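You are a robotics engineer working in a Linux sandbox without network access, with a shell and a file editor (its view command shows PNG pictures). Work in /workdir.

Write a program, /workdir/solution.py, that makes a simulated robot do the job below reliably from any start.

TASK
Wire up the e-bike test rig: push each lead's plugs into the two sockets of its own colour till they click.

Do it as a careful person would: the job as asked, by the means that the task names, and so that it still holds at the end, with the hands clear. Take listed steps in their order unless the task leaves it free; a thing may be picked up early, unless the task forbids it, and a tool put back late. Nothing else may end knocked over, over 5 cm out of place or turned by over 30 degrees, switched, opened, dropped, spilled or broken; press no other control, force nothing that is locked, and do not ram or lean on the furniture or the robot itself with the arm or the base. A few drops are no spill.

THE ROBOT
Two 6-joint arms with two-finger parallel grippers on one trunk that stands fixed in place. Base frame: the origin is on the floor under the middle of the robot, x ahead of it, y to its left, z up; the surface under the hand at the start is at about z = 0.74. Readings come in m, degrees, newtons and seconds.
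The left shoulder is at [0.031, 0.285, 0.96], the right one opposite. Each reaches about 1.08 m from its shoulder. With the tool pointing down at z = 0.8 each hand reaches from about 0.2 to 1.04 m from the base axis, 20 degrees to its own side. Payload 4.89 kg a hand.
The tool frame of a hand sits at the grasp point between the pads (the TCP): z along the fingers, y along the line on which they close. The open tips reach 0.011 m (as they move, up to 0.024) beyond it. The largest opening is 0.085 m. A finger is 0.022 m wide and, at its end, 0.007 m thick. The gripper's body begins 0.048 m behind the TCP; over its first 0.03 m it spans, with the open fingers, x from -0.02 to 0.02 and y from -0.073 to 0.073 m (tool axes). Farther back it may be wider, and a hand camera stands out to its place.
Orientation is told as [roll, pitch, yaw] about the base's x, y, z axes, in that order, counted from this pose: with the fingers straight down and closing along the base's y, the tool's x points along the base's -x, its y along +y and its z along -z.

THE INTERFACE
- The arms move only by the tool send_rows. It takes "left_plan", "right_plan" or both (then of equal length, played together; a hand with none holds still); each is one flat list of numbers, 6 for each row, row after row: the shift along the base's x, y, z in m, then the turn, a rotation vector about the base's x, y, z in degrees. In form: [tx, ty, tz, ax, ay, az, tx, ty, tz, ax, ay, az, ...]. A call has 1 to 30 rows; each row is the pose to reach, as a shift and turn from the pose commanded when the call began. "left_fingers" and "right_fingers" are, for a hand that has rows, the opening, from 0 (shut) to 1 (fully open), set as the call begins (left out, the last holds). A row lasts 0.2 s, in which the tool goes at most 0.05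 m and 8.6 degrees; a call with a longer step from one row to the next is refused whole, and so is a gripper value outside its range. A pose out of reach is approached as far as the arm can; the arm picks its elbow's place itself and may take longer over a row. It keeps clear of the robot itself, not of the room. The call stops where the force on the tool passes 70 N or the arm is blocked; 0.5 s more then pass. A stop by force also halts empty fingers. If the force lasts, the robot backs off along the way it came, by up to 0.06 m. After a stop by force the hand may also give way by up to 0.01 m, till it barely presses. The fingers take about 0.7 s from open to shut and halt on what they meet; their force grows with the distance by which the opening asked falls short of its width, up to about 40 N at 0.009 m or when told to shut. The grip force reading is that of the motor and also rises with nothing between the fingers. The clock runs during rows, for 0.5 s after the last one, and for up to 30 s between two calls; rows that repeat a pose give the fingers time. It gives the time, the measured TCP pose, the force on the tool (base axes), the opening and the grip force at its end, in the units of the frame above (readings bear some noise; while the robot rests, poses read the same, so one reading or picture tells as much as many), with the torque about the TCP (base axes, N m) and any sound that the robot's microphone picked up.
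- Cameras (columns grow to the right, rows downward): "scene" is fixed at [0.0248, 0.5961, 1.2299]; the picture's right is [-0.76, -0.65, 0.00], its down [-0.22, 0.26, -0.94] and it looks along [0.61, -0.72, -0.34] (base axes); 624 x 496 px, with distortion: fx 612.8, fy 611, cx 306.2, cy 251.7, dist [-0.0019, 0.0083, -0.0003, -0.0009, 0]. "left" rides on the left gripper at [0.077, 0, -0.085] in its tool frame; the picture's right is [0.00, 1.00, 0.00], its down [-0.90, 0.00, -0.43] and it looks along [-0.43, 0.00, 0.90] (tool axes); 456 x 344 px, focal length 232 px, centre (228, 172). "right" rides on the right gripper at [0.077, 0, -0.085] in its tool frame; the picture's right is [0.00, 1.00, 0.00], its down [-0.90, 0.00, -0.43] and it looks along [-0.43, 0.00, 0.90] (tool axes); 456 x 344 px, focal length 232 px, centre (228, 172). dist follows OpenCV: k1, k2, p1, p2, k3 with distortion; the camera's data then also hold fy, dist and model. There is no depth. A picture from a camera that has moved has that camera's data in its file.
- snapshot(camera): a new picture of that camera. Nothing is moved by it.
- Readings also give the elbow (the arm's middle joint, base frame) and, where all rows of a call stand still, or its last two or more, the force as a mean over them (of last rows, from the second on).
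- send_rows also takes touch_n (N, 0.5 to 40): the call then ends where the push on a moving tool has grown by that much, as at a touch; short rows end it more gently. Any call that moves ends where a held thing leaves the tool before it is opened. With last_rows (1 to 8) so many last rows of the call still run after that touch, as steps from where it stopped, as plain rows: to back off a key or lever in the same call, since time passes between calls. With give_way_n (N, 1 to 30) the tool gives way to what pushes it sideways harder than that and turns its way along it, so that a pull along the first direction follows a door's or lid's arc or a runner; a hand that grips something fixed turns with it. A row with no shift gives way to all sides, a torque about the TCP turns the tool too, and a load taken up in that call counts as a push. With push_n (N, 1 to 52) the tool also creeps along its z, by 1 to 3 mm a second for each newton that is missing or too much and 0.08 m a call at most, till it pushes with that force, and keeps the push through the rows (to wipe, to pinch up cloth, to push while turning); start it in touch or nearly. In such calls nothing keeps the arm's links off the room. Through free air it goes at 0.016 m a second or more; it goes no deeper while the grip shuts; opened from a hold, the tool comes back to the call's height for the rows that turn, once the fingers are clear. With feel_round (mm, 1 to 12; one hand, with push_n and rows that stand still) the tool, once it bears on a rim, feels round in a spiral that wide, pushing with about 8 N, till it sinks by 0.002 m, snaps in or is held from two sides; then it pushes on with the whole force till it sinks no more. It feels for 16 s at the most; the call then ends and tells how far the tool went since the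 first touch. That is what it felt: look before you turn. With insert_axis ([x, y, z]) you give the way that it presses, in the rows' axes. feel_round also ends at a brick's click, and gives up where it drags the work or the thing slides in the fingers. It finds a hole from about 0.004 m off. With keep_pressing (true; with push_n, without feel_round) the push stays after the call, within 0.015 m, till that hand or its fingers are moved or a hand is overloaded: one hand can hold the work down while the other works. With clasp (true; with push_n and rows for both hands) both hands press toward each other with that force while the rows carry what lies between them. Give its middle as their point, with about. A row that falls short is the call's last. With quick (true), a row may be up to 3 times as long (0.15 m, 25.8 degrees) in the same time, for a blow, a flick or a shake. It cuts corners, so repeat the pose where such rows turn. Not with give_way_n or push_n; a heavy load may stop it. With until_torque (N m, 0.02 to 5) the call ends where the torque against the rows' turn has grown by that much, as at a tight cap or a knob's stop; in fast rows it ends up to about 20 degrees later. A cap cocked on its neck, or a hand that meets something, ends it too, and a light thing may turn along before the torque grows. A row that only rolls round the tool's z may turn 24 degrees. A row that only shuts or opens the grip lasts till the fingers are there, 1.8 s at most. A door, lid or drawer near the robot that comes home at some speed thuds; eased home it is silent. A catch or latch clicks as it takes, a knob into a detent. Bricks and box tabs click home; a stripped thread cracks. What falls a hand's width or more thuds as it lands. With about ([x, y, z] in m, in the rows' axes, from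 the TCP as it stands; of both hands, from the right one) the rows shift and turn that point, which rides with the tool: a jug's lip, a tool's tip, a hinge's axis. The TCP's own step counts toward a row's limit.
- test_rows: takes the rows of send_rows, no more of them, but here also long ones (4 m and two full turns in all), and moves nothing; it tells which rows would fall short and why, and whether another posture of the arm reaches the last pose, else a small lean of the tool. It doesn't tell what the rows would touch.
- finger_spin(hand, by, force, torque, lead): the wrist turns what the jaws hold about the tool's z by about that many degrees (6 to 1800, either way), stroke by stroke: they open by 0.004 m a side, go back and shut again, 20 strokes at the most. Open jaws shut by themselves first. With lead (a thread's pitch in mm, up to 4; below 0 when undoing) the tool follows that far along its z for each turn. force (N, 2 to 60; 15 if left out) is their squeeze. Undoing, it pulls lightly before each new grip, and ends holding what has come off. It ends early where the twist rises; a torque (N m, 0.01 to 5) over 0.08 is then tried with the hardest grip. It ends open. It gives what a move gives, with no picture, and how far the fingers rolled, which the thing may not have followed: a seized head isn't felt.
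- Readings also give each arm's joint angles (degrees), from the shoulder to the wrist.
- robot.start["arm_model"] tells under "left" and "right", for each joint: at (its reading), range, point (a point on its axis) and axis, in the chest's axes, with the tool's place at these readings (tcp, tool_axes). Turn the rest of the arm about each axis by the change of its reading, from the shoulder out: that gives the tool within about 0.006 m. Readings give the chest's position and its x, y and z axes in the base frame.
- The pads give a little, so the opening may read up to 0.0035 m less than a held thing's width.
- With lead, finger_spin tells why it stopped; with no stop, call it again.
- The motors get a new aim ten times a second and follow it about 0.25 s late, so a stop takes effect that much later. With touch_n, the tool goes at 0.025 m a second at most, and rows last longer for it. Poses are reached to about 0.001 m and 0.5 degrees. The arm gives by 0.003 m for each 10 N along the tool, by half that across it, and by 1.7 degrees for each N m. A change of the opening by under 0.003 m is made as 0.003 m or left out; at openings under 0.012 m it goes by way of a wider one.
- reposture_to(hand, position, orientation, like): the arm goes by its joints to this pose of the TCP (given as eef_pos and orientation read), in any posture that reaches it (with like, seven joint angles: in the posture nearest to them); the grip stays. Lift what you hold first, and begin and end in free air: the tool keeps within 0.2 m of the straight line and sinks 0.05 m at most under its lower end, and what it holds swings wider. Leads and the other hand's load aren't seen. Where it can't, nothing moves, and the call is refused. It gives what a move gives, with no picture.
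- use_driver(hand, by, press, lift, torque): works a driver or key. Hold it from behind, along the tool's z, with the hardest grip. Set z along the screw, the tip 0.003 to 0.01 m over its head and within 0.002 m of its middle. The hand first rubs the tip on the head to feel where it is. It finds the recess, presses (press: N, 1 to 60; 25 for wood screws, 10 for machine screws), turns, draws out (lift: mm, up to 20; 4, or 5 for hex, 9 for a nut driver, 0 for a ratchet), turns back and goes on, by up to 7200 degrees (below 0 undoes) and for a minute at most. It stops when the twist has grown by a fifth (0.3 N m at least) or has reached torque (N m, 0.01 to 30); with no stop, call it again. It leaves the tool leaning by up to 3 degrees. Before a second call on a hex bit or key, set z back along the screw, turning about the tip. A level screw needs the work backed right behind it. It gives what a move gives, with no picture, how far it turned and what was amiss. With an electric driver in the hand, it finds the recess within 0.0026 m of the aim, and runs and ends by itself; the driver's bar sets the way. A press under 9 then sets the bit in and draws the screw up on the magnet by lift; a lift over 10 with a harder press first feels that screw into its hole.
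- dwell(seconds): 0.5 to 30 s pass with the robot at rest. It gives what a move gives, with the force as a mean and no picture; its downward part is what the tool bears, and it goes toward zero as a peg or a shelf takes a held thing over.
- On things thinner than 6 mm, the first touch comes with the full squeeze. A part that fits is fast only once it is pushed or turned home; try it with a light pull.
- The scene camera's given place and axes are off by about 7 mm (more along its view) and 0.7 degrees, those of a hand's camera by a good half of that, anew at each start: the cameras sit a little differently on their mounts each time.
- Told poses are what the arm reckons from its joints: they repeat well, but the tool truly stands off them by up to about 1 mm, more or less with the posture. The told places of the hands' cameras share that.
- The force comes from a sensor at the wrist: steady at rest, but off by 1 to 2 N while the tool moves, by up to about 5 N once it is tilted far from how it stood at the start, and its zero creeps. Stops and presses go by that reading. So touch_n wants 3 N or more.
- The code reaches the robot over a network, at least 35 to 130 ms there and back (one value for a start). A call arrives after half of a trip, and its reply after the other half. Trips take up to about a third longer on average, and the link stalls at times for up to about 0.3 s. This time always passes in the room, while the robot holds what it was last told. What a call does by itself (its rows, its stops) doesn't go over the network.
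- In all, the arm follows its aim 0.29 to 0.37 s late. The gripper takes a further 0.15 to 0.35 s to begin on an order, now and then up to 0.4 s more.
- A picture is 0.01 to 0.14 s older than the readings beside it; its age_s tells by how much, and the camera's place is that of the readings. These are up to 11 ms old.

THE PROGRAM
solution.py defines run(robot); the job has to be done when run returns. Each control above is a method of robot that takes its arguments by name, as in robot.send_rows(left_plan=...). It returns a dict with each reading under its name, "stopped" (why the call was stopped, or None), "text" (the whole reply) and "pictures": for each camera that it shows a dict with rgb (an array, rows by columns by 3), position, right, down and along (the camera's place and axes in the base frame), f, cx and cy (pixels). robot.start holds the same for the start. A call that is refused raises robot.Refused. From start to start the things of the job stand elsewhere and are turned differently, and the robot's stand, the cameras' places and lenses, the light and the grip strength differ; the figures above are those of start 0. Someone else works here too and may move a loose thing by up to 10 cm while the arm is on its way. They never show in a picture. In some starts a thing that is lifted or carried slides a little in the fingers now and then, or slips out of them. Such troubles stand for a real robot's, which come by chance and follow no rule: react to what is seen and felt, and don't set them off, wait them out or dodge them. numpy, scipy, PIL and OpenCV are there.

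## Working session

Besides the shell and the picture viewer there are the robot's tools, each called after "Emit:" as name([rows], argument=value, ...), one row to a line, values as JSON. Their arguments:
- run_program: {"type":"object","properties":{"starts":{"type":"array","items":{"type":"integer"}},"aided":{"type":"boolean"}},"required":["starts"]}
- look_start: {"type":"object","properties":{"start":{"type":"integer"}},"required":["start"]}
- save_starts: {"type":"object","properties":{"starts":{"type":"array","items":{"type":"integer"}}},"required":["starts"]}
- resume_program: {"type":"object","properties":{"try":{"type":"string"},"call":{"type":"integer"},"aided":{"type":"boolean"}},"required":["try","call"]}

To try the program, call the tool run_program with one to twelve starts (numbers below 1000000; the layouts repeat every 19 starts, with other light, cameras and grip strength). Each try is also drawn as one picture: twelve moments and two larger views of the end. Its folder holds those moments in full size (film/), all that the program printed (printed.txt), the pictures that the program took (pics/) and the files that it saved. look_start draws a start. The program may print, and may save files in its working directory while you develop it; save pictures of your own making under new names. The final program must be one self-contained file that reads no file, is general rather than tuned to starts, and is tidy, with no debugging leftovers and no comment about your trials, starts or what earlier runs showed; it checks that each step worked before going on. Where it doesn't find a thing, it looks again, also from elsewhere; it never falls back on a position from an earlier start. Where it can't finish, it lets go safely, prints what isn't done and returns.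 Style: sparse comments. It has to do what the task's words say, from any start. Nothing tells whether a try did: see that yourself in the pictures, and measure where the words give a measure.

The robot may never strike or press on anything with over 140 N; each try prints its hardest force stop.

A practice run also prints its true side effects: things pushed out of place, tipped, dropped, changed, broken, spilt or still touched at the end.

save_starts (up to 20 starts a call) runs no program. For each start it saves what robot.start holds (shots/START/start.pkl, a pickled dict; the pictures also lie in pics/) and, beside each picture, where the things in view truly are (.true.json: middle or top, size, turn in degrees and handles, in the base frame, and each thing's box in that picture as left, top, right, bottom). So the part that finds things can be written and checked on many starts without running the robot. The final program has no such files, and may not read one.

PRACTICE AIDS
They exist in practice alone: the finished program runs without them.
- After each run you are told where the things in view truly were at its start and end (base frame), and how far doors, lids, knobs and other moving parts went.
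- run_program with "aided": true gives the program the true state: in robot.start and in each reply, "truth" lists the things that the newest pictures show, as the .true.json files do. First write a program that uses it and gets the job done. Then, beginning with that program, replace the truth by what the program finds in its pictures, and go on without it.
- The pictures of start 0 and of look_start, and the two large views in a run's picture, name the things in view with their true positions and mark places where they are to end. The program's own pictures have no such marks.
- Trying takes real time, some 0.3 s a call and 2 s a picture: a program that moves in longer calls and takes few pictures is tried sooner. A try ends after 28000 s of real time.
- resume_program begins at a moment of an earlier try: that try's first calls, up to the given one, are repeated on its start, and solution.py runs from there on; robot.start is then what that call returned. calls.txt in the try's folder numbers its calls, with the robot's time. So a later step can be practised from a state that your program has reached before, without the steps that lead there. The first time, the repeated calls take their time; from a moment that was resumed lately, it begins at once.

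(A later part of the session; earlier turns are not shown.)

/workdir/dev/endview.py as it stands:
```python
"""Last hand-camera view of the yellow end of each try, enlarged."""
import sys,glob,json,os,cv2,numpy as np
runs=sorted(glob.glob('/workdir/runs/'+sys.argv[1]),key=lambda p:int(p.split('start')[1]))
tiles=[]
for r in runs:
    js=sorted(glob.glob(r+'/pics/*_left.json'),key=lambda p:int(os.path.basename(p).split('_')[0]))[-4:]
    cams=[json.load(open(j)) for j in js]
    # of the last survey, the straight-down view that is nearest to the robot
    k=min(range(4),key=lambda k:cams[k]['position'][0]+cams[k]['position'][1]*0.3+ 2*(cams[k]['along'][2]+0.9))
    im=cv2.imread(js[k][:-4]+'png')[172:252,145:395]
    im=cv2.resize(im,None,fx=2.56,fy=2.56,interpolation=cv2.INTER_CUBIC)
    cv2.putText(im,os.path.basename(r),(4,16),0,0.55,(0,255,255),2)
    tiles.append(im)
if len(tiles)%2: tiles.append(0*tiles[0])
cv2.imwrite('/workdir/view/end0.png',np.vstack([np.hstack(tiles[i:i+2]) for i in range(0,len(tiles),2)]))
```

Emit:
run_program(starts=[311,312,313,314,315,316,317,318,319,320,321,322])

```text
start 311: the program ran to its end; ended at 709 s after 368 calls; force stops 0; side effects: none; picture: runs/042_start311/film.png
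truly, at the start (base frame, m): red lead middle [0.826, 0.308, 0.743]; red plug middle [0.89, 0.235, 0.746], turned -152.0 degrees; red plug middle [0.853, 0.215, 0.746], turned -152.0 degrees; purple lead middle [0.712, 0.248, 0.743]; purple plug middle [0.797, 0.201, 0.746], turned -131.0 degrees; purple plug middle [0.769, 0.17, 0.746], turned -131.0 degrees; green lead middle [0.594, 0.094, 0.743]; green plug middle [0.675, 0.042, 0.746], turned -135.0 degrees; green plug middle [0.646, 0.012, 0.746], turned -135.0 degrees; blue lead middle [0.662, 0.146, 0.743]; blue plug middle [0.756, 0.121, 0.746], turned -118.0 degrees; blue plug middle [0.737, 0.084, 0.746], turned -118.0 degrees; white lead middle [0.492, 0.074, 0.743]; white plug middle [0.549, -0.004, 0.746], turned -156.0 degrees; white plug middle [0.511, -0.021, 0.746], turned -156.0 degrees; yellow lead middle [0.437, -0.007, 0.743]
truly, at the end (base frame, m): red lead middle [0.794, 0.209, 0.771]; red plug middle [0.925, 0.234, 0.78], turned -134.0 degrees; red plug middle [0.777, 0.086, 0.78], turned -135.0 degrees; purple lead middle [0.766, 0.186, 0.765]; purple plug middle [0.876, 0.185, 0.78], turned -135.0 degrees; purple plug middle [0.754, 0.063, 0.78], turned -136.0 degrees; green lead middle [0.708, 0.137, 0.771]; green plug middle [0.826, 0.135, 0.78], turned -135.0 degrees; green plug middle [0.709, 0.018, 0.78], turned -135.0 degrees; blue lead middle [0.613, 0.042, 0.764]; blue plug middle [0.732, 0.04, 0.78], turned -135.0 degrees; blue plug middle [0.614, -0.077, 0.78], turned -135.0 degrees; white lead middle [0.567, -0.006, 0.768]; white plug middle [0.686, -0.005, 0.78], turned -134.0 degrees; white plug middle [0.565, -0.126, 0.78], turned -137.0 degrees; yellow lead middle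 [0.536, -0.048, 0.77]
All twelve plugs have clicked home.

start 312: the program ran to its end; ended at 655 s after 341 calls; force stops 0; side effects: none; picture: runs/042_start312/film.png
truly, at the start (base frame, m): red lead middle [0.896, 0.258, 0.742]; red plug middle [0.899, 0.16, 0.746], turned 169.0 degrees; red plug middle [0.858, 0.168, 0.746], turned 169.0 degrees; purple lead middle [0.749, 0.138, 0.743]; purple plug middle [0.808, 0.061, 0.746], turned -155.0 degrees; purple plug middle [0.77, 0.043, 0.746], turned -155.0 degrees; green lead middle [0.577, 0.181, 0.743]; green plug middle [0.619, 0.093, 0.746], turned -167.0 degrees; green plug middle [0.578, 0.084, 0.746], turned -167.0 degrees; blue lead middle [0.667, 0.197, 0.743]; blue plug middle [0.711, 0.11, 0.746], turned -166.0 degrees; blue plug middle [0.671, 0.099, 0.746], turned -166.0 degrees; white lead middle [0.473, 0.123, 0.743]; white plug middle [0.529, 0.044, 0.746], turned -157.0 degrees; white plug middle [0.491, 0.027, 0.746], turned -157.0 degrees; yellow lead middle [0.377, 0.257, 0.742]
truly, at the end (base frame, m): red lead middle [0.81, 0.087, 0.771]; red plug middle [0.92, 0.011, 0.78], turned -179.0 degrees; red plug middle [0.71, 0.011, 0.78], turned 179.0 degrees; purple lead middle [0.773, 0.09, 0.765]; purple plug middle [0.85, 0.011, 0.78], turned -180.0 degrees; purple plug middle [0.678, 0.011, 0.78], turned 180.0 degrees; green lead middle [0.697, 0.096, 0.769]; green plug middle [0.78, 0.011, 0.78], turned -179.0 degrees; green plug middle [0.614, 0.011, 0.78], turned 180.0 degrees; blue lead middle [0.564, 0.097, 0.77]; blue plug middle [0.646, 0.011, 0.779], turned 180.0 degrees; blue plug middle [0.48, 0.011, 0.78], turned 180.0 degrees; white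 lead middle [0.496, 0.094, 0.764]; white plug middle [0.582, 0.011, 0.78], turned -180.0 degrees; white plug middle [0.41, 0.011, 0.78], turned 180.0 degrees; yellow lead middle [0.445, 0.087, 0.768]
All twelve plugs have clicked home.

start 313: the program ran to its end; ended at 904 s after 454 calls; force stops 0; side effects: none; picture: runs/042_start313/film.png
truly, at the start (base frame, m): red lead middle [0.791, 0.226, 0.743]; red plug middle [0.88, 0.187, 0.746], turned -126.0 degrees; red plug middle [0.855, 0.153, 0.746], turned -126.0 degrees; purple lead middle [0.713, 0.201, 0.743]; purple plug middle [0.773, 0.125, 0.746], turned -154.0 degrees; purple plug middle [0.735, 0.107, 0.746], turned -154.0 degrees; green lead middle [0.555, 0.023, 0.743]; green plug middle [0.636, -0.031, 0.746], turned -136.0 degrees; green plug middle [0.606, -0.06, 0.746], turned -136.0 degrees; blue lead middle [0.632, 0.101, 0.743]; blue plug middle [0.697, 0.029, 0.746], turned -150.0 degrees; blue plug middle [0.661, 0.009, 0.746], turned -150.0 degrees; white lead middle [0.51, -0.05, 0.743]; white plug middle [0.574, -0.123, 0.746], turned -151.0 degrees; white plug middle [0.538, -0.143, 0.746], turned -151.0 degrees; yellow lead middle [0.345, -0.05, 0.741]
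truly, at the end (base frame, m): red lead middle [0.798, 0.143, 0.77]; red plug middle [0.925, 0.163, 0.78], turned -135.0 degrees; red plug middle [0.777, 0.015, 0.78], turned -135.0 degrees; purple lead middle [0.756, 0.112, 0.765]; purple plug middle [0.876, 0.114, 0.78], turned -135.0 degrees; purple plug middle [0.754, -0.007, 0.78], turned -135.0 degrees; green lead middle [0.708, 0.067, 0.77]; green plug middle [0.826, 0.064, 0.78], turned -135.0 degrees; green plug middle [0.709, -0.053, 0.78], turned -136.0 degrees; blue lead middle [0.613, -0.029, 0.767]; blue plug middle [0.731, -0.03, 0.78], turned -135.0 degrees; blue plug middle [0.614, -0.148, 0.78], turned -135.0 degrees; white lead middle [0.564, -0.088, 0.765]; white plug middle [0.686, -0.076, 0.78], turned -134.0 degrees; white plug middle [0.565, -0.197, 0.78], turned -135.0 degrees; yellow lead middle [0.541, -0.116, 0.769]
All twelve plugs have clicked home.

start 314: the program ran to its end; ended at 691 s after 331 calls; force stops 0; side effects: none; picture: runs/042_start314/film.png
truly, at the start (base frame, m): red lead middle [0.851, 0.235, 0.743]; red plug middle [0.903, 0.153, 0.746], turned -160.0 degrees; red plug middle [0.864, 0.139, 0.746], turned -160.0 degrees; purple lead middle [0.768, 0.164, 0.745]; purple plug middle [0.799, 0.071, 0.746], turned -172.0 degrees; purple plug middle [0.755, 0.069, 0.747], turned -176.0 degrees; green lead middle [0.544, 0.189, 0.743]; green plug middle [0.614, 0.122, 0.746], turned -146.0 degrees; green plug middle [0.579, 0.099, 0.746], turned -146.0 degrees; blue lead middle [0.739, 0.145, 0.743]; blue plug middle [0.71, 0.05, 0.746], turned 150.0 degrees; blue plug middle [0.67, 0.078, 0.746], turned 150.0 degrees; white lead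 middle [0.443, 0.141, 0.743]; white plug middle [0.46, 0.049, 0.746], turned -175.0 degrees; white plug middle [0.418, 0.045, 0.746], turned -175.0 degrees; yellow lead middle [0.345, 0.206, 0.743]
truly, at the end (base frame, m): red lead middle [0.816, 0.087, 0.769]; red plug middle [0.92, 0.011, 0.78], turned -180.0 degrees; red plug middle [0.71, 0.011, 0.78], turned 179.0 degrees; purple lead middle [0.764, 0.095, 0.765]; purple plug middle [0.85, 0.011, 0.78], turned -179.0 degrees; purple plug middle [0.678, 0.011, 0.78], turned 180.0 degrees; green lead middle [0.697, 0.096, 0.771]; green plug middle [0.78, 0.011, 0.78], turned -180.0 degrees; green plug middle [0.614, 0.011, 0.78], turned 180.0 degrees; blue lead middle [0.563, 0.096, 0.766]; blue plug middle [0.646, 0.011, 0.78], turned -179.0 degrees; blue plug middle [0.48, 0.011, 0.78], turned 180.0 degrees; white lead middle [0.5, 0.093, 0.765]; white plug middle [0.582, 0.011, 0.78], turned -179.0 degrees; white plug middle [0.41, 0.011, 0.78], turned 179.0 degrees; yellow lead middle [0.445, 0.087, 0.771]
All twelve plugs have clicked home.

start 315: the program ran to its end; ended at 732 s after 362 calls; force stops 0; side effects: none; picture: runs/042_start315/film.png
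truly, at the start (base frame, m): red lead middle [0.876, 0.094, 0.743]; red plug middle [0.875, -0.004, 0.746], turned 167.0 degrees; red plug middle [0.834, 0.006, 0.746], turned 167.0 degrees; purple lead middle [0.743, 0.133, 0.743]; purple plug middle [0.746, 0.036, 0.746], turned 169.0 degrees; purple plug middle [0.705, 0.044, 0.746], turned 169.0 degrees; green lead middle [0.509, 0.126, 0.744]; green plug middle [0.56, 0.046, 0.746], turned -162.0 degrees; green plug middle [0.521, 0.027, 0.747], turned -164.0 degrees; blue lead middle [0.643, 0.087, 0.743]; blue plug middle [0.657, -0.009, 0.746], turned 176.0 degrees; blue plug middle [0.615, -0.006, 0.746], turned 176.0 degrees; white lead middle [0.471, 0.12, 0.745]; white plug middle [0.441, 0.025, 0.746], turned 152.0 degrees; white plug middle [0.401, 0.052, 0.746], turned 147.0 degrees; yellow lead middle [0.282, 0.168, 0.743]
truly, at the end (base frame, m): red lead middle [0.765, 0.036, 0.767]; red plug middle [0.87, -0.039, 0.78], turned -180.0 degrees; red plug middle [0.66, -0.039, 0.78], turned 180.0 degrees; purple lead middle [0.713, 0.043, 0.761]; purple plug middle [0.8, -0.039, 0.78], turned -180.0 degrees; purple plug middle [0.628, -0.039, 0.78], turned 179.0 degrees; green lead middle [0.645, 0.045, 0.766]; green plug middle [0.73, -0.039, 0.78], turned -180.0 degrees; green plug middle [0.564, -0.039, 0.78], turned -179.0 degrees; blue lead middle [0.511, 0.046, 0.764]; blue plug middle [0.596, -0.039, 0.78], turned -179.0 degrees; blue plug middle [0.43, -0.039, 0.78], turned 179.0 degrees; white lead middle [0.446, 0.044, 0.764]; white plug middle [0.532, -0.039, 0.78], turned -179.0 degrees; white plug middle [0.36, -0.039, 0.78], turned 180.0 degrees; yellow lead middle [0.396, 0.038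, 0.77]
All twelve plugs have clicked home.

start 316: the program ran to its end; ended at 769 s after 376 calls; force stops 0; side effects: none; picture: runs/042_start316/film.png
truly, at the start (base frame, m): red lead middle [0.803, 0.312, 0.743]; red plug middle [0.889, 0.267, 0.746], turned -130.0 degrees; red plug middle [0.862, 0.235, 0.746], turned -130.0 degrees; purple lead middle [0.67, 0.283, 0.744]; purple plug middle [0.753, 0.235, 0.746], turned -133.0 degrees; purple plug middle [0.727, 0.204, 0.747], turned -133.0 degrees; green lead middle [0.535, 0.067, 0.743]; green plug middle [0.632, 0.062, 0.746], turned -106.0 degrees; green plug middle [0.62, 0.021, 0.746], turned -106.0 degrees; blue lead middle [0.717, 0.195, 0.743]; blue plug middle [0.794, 0.135, 0.746], turned -141.0 degrees; blue plug middle [0.761, 0.108, 0.746], turned -140.0 degrees; white lead middle [0.484, -0.02, 0.743]; white plug middle [0.573, -0.059, 0.746], turned -126.0 degrees; white plug middle [0.548, -0.093, 0.746], turned -126.0 degrees; yellow lead middle [0.371, -0.018, 0.743]
truly, at the end (base frame, m): red lead middle [0.799, 0.215, 0.769]; red plug middle [0.925, 0.234, 0.78], turned -134.0 degrees; red plug middle [0.777, 0.086, 0.78], turned -136.0 degrees; purple lead middle [0.756, 0.184, 0.769]; purple plug middle [0.876, 0.185, 0.78], turned -135.0 degrees; purple plug middle [0.754, 0.063, 0.78], turned -135.0 degrees; green lead middle [0.708, 0.136, 0.762]; green plug middle [0.826, 0.135, 0.779], turned -133.0 degrees; green plug middle [0.709, 0.018, 0.78], turned -136.0 degrees; blue lead middle [0.612, 0.042, 0.769]; blue plug middle [0.732, 0.041, 0.78], turned -135.0 degrees; blue plug middle [0.614, -0.077, 0.78], turned -135.0 degrees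; white lead middle [0.567, -0.007, 0.766]; white plug middle [0.686, -0.005, 0.78], turned -135.0 degrees; white plug middle [0.565, -0.126, 0.78], turned -135.0 degrees; yellow lead middle [0.536, -0.048, 0.77]
All twelve plugs have clicked home.

start 317: the program ran to its end; ended at 663 s after 350 calls; force stops 0; side effects: none; picture: runs/042_start317/film.png
truly, at the start (base frame, m): red lead middle [0.889, 0.103, 0.743]; red plug middle [0.938, 0.019, 0.746], turned -162.0 degrees; red plug middle [0.898, 0.007, 0.746], turned -162.0 degrees; purple lead middle [0.807, 0.074, 0.743]; purple plug middle [0.829, -0.023, 0.746], turned -178.0 degrees; purple plug middle [0.789, -0.019, 0.746], turned -178.0 degrees; green lead middle [0.621, 0.084, 0.744]; green plug middle [0.618, -0.007, 0.746], turned 175.0 degrees; green plug middle [0.576, -0.004, 0.746], turned 175.0 degrees; blue lead middle [0.74, 0.073, 0.743]; blue plug middle [0.744, -0.022, 0.746], turned 171.0 degrees; blue plug middle [0.706, -0.019, 0.746], turned 170.0 degrees; white lead middle [0.644, 0.16, 0.743]; white plug middle [0.671, 0.067, 0.746], turned -176.0 degrees; white plug middle [0.629, 0.064, 0.746], turned -177.0 degrees; yellow lead middle [0.515, 0.076, 0.743]
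truly, at the end (base frame, m): red lead middle [0.866, 0.037, 0.773]; red plug middle [0.97, -0.039, 0.78], turned -179.0 degrees; red plug middle [0.76, -0.039, 0.78], turned 179.0 degrees; purple lead middle [0.808, 0.041, 0.763]; purple plug middle [0.901, -0.038, 0.78], turned 178.0 degrees; purple plug middle [0.728, -0.039, 0.78], turned 179.0 degrees; green lead middle [0.755, 0.044, 0.766]; green plug middle [0.83, -0.039, 0.78], turned -179.0 degrees; green plug middle [0.665, -0.039, 0.78], turned 178.0 degrees; blue lead middle [0.614, 0.047, 0.77]; blue plug middle [0.696, -0.039, 0.78], turned 179.0 degrees; blue plug middle [0.53, -0.039, 0.78], turned 179.0 degrees; white lead middle [0.547, 0.044, 0.764]; white plug middle [0.632, -0.039, 0.779], turned -180.0 degrees; white plug middle [0.46, -0.038, 0.779], turned 179.0 degrees; yellow lead middle [0.495, 0.036, 0.766]
All twelve plugs have clicked home.

start 318: the program ran to its end; ended at 706 s after 356 calls; force stops 0; side effects: none; picture: runs/042_start318/film.png
truly, at the start (base frame, m): red lead middle [0.921, 0.185, 0.743]; red plug middle [0.931, 0.088, 0.746], turned 173.0 degrees; red plug middle [0.889, 0.093, 0.746], turned 173.0 degrees; purple lead middle [0.797, 0.154, 0.743]; purple plug middle [0.796, 0.057, 0.746], turned 166.0 degrees; purple plug middle [0.755, 0.066, 0.746], turned 166.0 degrees; green lead middle [0.555, 0.153, 0.743]; green plug middle [0.618, 0.079, 0.746], turned -152.0 degrees; green plug middle [0.581, 0.059, 0.746], turned -152.0 degrees; blue lead middle [0.715, 0.15, 0.743]; blue plug middle [0.706, 0.053, 0.746], turned 162.0 degrees; blue plug middle [0.666, 0.066, 0.746], turned 162.0 degrees; white lead middle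 [0.531, 0.188, 0.745]; white plug middle [0.509, 0.092, 0.747], turned 156.0 degrees; white plug middle [0.469, 0.113, 0.746], turned 153.0 degrees; yellow lead middle [0.428, 0.185, 0.743]
truly, at the end (base frame, m): red lead middle [0.816, 0.087, 0.77]; red plug middle [0.92, 0.011, 0.78], turned -179.0 degrees; red plug middle [0.71, 0.011, 0.78], turned 180.0 degrees; purple lead middle [0.764, 0.095, 0.765]; purple plug middle [0.85, 0.011, 0.78], turned -179.0 degrees; purple plug middle [0.678, 0.011, 0.78], turned 180.0 degrees; green lead middle [0.698, 0.096, 0.768]; green plug middle [0.78, 0.011, 0.78], turned -179.0 degrees; green plug middle [0.614, 0.011, 0.78], turned 179.0 degrees; blue lead middle [0.564, 0.097, 0.771]; blue plug middle [0.646, 0.011, 0.78], turned 179.0 degrees; blue plug middle [0.48, 0.011, 0.78], turned 180.0 degrees; white lead middle [0.496, 0.094, 0.764]; white plug middle [0.582, 0.011, 0.78], turned -179.0 degrees; white plug middle [0.41, 0.011, 0.78], turned 179.0 degrees; yellow lead middle [0.445, 0.087, 0.769]
All twelve plugs have clicked home.

start 319: the program ran to its end; ended at 690 s after 362 calls; force stops 0; side effects: none; picture: runs/042_start319/film.png
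truly, at the start (base frame, m): red lead middle [0.861, 0.025, 0.743]; red plug middle [0.911, -0.059, 0.746], turned -162.0 degrees; red plug middle [0.871, -0.072, 0.746], turned -162.0 degrees; purple lead middle [0.748, 0.085, 0.743]; purple plug middle [0.81, 0.01, 0.746], turned -153.0 degrees; purple plug middle [0.773, -0.009, 0.746], turned -153.0 degrees; green lead middle [0.629, 0.095, 0.743]; green plug middle [0.614, -0.001, 0.746], turned 159.0 degrees; green plug middle [0.575, 0.014, 0.746], turned 159.0 degrees; blue lead middle [0.694, 0.018, 0.743]; blue plug middle [0.691, -0.079, 0.746], turned 166.0 degrees; blue plug middle [0.651, -0.069, 0.746], turned 166.0 degrees; white lead middle [0.488, 0.116, 0.744]; white plug middle [0.486, 0.018, 0.747], turned 168.0 degrees; white plug middle [0.446, 0.03, 0.746], turned 166.0 degrees; yellow lead middle [0.493, 0.02, 0.743]
truly, at the end (base frame, m): red lead middle [0.81, -0.012, 0.77]; red plug middle [0.92, -0.088, 0.78], turned -179.0 degrees; red plug middle [0.71, -0.088, 0.779], turned 179.0 degrees; purple lead middle [0.773, -0.01, 0.764]; purple plug middle [0.85, -0.088, 0.78], turned -180.0 degrees; purple plug middle [0.678, -0.088, 0.78], turned 179.0 degrees; green lead middle [0.696, -0.004, 0.77]; green plug middle [0.78, -0.088, 0.78], turned -179.0 degrees; green plug middle [0.614, -0.088, 0.78], turned -180.0 degrees; blue lead middle [0.562, -0.004, 0.766]; blue plug middle [0.646, -0.088, 0.78], turned -179.0 degrees; blue plug middle [0.48, -0.088, 0.78], turned 179.0 degrees; white lead middle [0.498, -0.016, 0.774]; white plug middle [0.411, -0.088, 0.78], turned 178.0 degrees; white plug middle [0.582, -0.088, 0.78], turned -179.0 degrees; yellow lead middle [0.444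, -0.015, 0.761]
All twelve plugs have clicked home.

start 320: the program ran to its end; ended at 671 s after 354 calls; force stops 0; side effects: none; picture: runs/042_start320/film.png
truly, at the start (base frame, m): red lead middle [0.892, 0.106, 0.743]; red plug middle [0.881, 0.009, 0.746], turned 161.0 degrees; red plug middle [0.842, 0.023, 0.746], turned 161.0 degrees; purple lead middle [0.727, 0.178, 0.743]; purple plug middle [0.752, 0.084, 0.746], turned -177.0 degrees; purple plug middle [0.71, 0.082, 0.746], turned -177.0 degrees; green lead middle [0.535, 0.12, 0.743]; green plug middle [0.528, 0.023, 0.746], turned 164.0 degrees; green plug middle [0.488, 0.035, 0.746], turned 164.0 degrees; blue lead middle [0.649, 0.119, 0.743]; blue plug middle [0.647, 0.021, 0.746], turned 166.0 degrees; blue plug middle [0.606, 0.031, 0.746], turned 166.0 degrees; white lead middle [0.453, 0.164, 0.743]; white plug middle [0.44, 0.068, 0.746], turned 159.0 degrees; white plug middle [0.4, 0.083, 0.746], turned 159.0 degrees; yellow lead middle [0.332, 0.108, 0.743]
truly, at the end (base frame, m): red lead middle [0.765, 0.037, 0.769]; red plug middle [0.87, -0.039, 0.78], turned -179.0 degrees; red plug middle [0.66, -0.039, 0.78], turned 180.0 degrees; purple lead middle [0.714, 0.044, 0.764]; purple plug middle [0.8, -0.039, 0.78], turned -180.0 degrees; purple plug middle [0.628, -0.039, 0.78], turned 179.0 degrees; green lead middle [0.648, 0.046, 0.768]; green plug middle [0.73, -0.039, 0.78], turned -180.0 degrees; green plug middle [0.564, -0.039, 0.779], turned 179.0 degrees; blue lead middle [0.514, 0.047, 0.771]; blue plug middle [0.596, -0.039, 0.78], turned 179.0 degrees; blue plug middle [0.43, -0.039, 0.78], turned 180.0 degrees; white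 lead middle [0.446, 0.044, 0.764]; white plug middle [0.532, -0.039, 0.78], turned -179.0 degrees; white plug middle [0.36, -0.039, 0.78], turned 179.0 degrees; yellow lead middle [0.396, 0.037, 0.768]
All twelve plugs have clicked home.

start 321: the program ran to its end; ended at 652 s after 334 calls; force stops 0; side effects: none; picture: runs/042_start321/film.png
truly, at the start (base frame, m): red lead middle [0.827, 0.117, 0.743]; red plug middle [0.866, 0.028, 0.746], turned -169.0 degrees; red plug middle [0.825, 0.02, 0.746], turned -169.0 degrees; purple lead middle [0.699, 0.187, 0.743]; purple plug middle [0.722, 0.093, 0.746], turned -179.0 degrees; purple plug middle [0.68, 0.092, 0.746], turned -179.0 degrees; green lead middle [0.552, 0.068, 0.743]; green plug middle [0.531, -0.027, 0.746], turned 155.0 degrees; green plug middle [0.493, -0.009, 0.746], turned 155.0 degrees; blue lead middle [0.647, 0.079, 0.743]; blue plug middle [0.656, -0.019, 0.746], turned 169.0 degrees; blue plug middle [0.615, -0.011, 0.746], turned 169.0 degrees; white lead middle [0.402, 0.13, 0.743]; white plug middle [0.42, 0.043, 0.746], turned -165.0 degrees; white plug middle [0.379, 0.033, 0.746], turned -165.0 degrees; yellow lead middle [0.374, 0.193, 0.743]
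truly, at the end (base frame, m): red lead middle [0.766, 0.037, 0.769]; red plug middle [0.87, -0.039, 0.78], turned 180.0 degrees; red plug middle [0.66, -0.039, 0.78], turned 179.0 degrees; purple lead middle [0.714, 0.045, 0.765]; purple plug middle [0.8, -0.039, 0.78], turned -180.0 degrees; purple plug middle [0.628, -0.039, 0.78], turned 179.0 degrees; green lead middle [0.651, 0.045, 0.767]; green plug middle [0.73, -0.039, 0.78], turned 180.0 degrees; green plug middle [0.564, -0.039, 0.78], turned 180.0 degrees; blue lead middle [0.512, 0.046, 0.768]; blue plug middle [0.596, -0.039, 0.78], turned -179.0 degrees; blue plug middle [0.43, -0.039, 0.78], turned 179.0 degrees; white lead middle [0.452, 0.044, 0.769]; white plug middle [0.532, -0.039, 0.78], turned -180.0 degrees; white plug middle [0.36, -0.039, 0.78], turned 180.0 degrees; yellow lead middle [0.395, 0.037, 0.772]
All twelve plugs have clicked home.

start 322: the program ran to its end; ended at 765 s after 378 calls; force stops 0; side effects: none; picture: runs/042_start322/film.png
truly, at the start (base frame, m): red lead middle [0.74, 0.286, 0.743]; red plug middle [0.819, 0.229, 0.746], turned -139.0 degrees; red plug middle [0.788, 0.201, 0.746], turned -139.0 degrees; purple lead middle [0.751, 0.136, 0.743]; purple plug middle [0.847, 0.12, 0.746], turned -112.0 degrees; purple plug middle [0.831, 0.081, 0.746], turned -112.0 degrees; green lead middle [0.614, 0.009, 0.743]; green plug middle [0.667, -0.072, 0.746], turned -159.0 degrees; green plug middle [0.628, -0.087, 0.746], turned -159.0 degrees; blue lead middle [0.65, 0.111, 0.743]; blue plug middle [0.744, 0.088, 0.746], turned -117.0 degrees; blue plug middle [0.725, 0.05, 0.746], turned -117.0 degrees; white lead middle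 [0.487, -0.077, 0.743]; white plug middle [0.58, -0.104, 0.746], turned -119.0 degrees; white plug middle [0.56, -0.141, 0.746], turned -119.0 degrees; yellow lead middle [0.439, -0.154, 0.743]
truly, at the end (base frame, m): red lead middle [0.794, 0.138, 0.768]; red plug middle [0.925, 0.163, 0.78], turned -134.0 degrees; red plug middle [0.777, 0.015, 0.78], turned -135.0 degrees; purple lead middle [0.766, 0.115, 0.763]; purple plug middle [0.876, 0.114, 0.78], turned -135.0 degrees; purple plug middle [0.754, -0.007, 0.78], turned -135.0 degrees; green lead middle [0.708, 0.065, 0.769]; green plug middle [0.826, 0.064, 0.78], turned -134.0 degrees; green plug middle [0.709, -0.053, 0.78], turned -135.0 degrees; blue lead middle [0.619, -0.026, 0.761]; blue plug middle [0.731, -0.03, 0.78], turned -134.0 degrees; blue plug middle [0.615, -0.147, 0.78], turned -137.0 degrees; white lead middle [0.564, -0.087, 0.766]; white plug middle [0.686, -0.076, 0.78], turned -134.0 degrees; white plug middle [0.565, -0.197, 0.78], turned -135.0 degrees; yellow lead middle [0.541, -0.114, 0.77]
All twelve plugs have clicked home.
```

```bash
cd /workdir/dev; md5sum ../solution.py v6/final_solution.py; ls -d ../runs/04*; python endview.py '042_start*'
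```

```text
20026dbedb3d61be790c137f92cadb21  ../solution.py
20026dbedb3d61be790c137f92cadb21  v6/final_solution.py
../runs/040_start212
../runs/041_start239
../runs/041_start300
../runs/041_start301
../runs/041_start302
../runs/041_start303
../runs/041_start304
../runs/041_start305
../runs/041_start306
../runs/041_start307
../runs/041_start308
../runs/041_start309
../runs/041_start310
../runs/042_start311
../runs/042_start312
../runs/042_start313
../runs/042_start314
../runs/042_start315
../runs/042_start316
../runs/042_start317
../runs/042_start318
../runs/042_start319
../runs/042_start320
../runs/042_start321
../runs/042_start322
```

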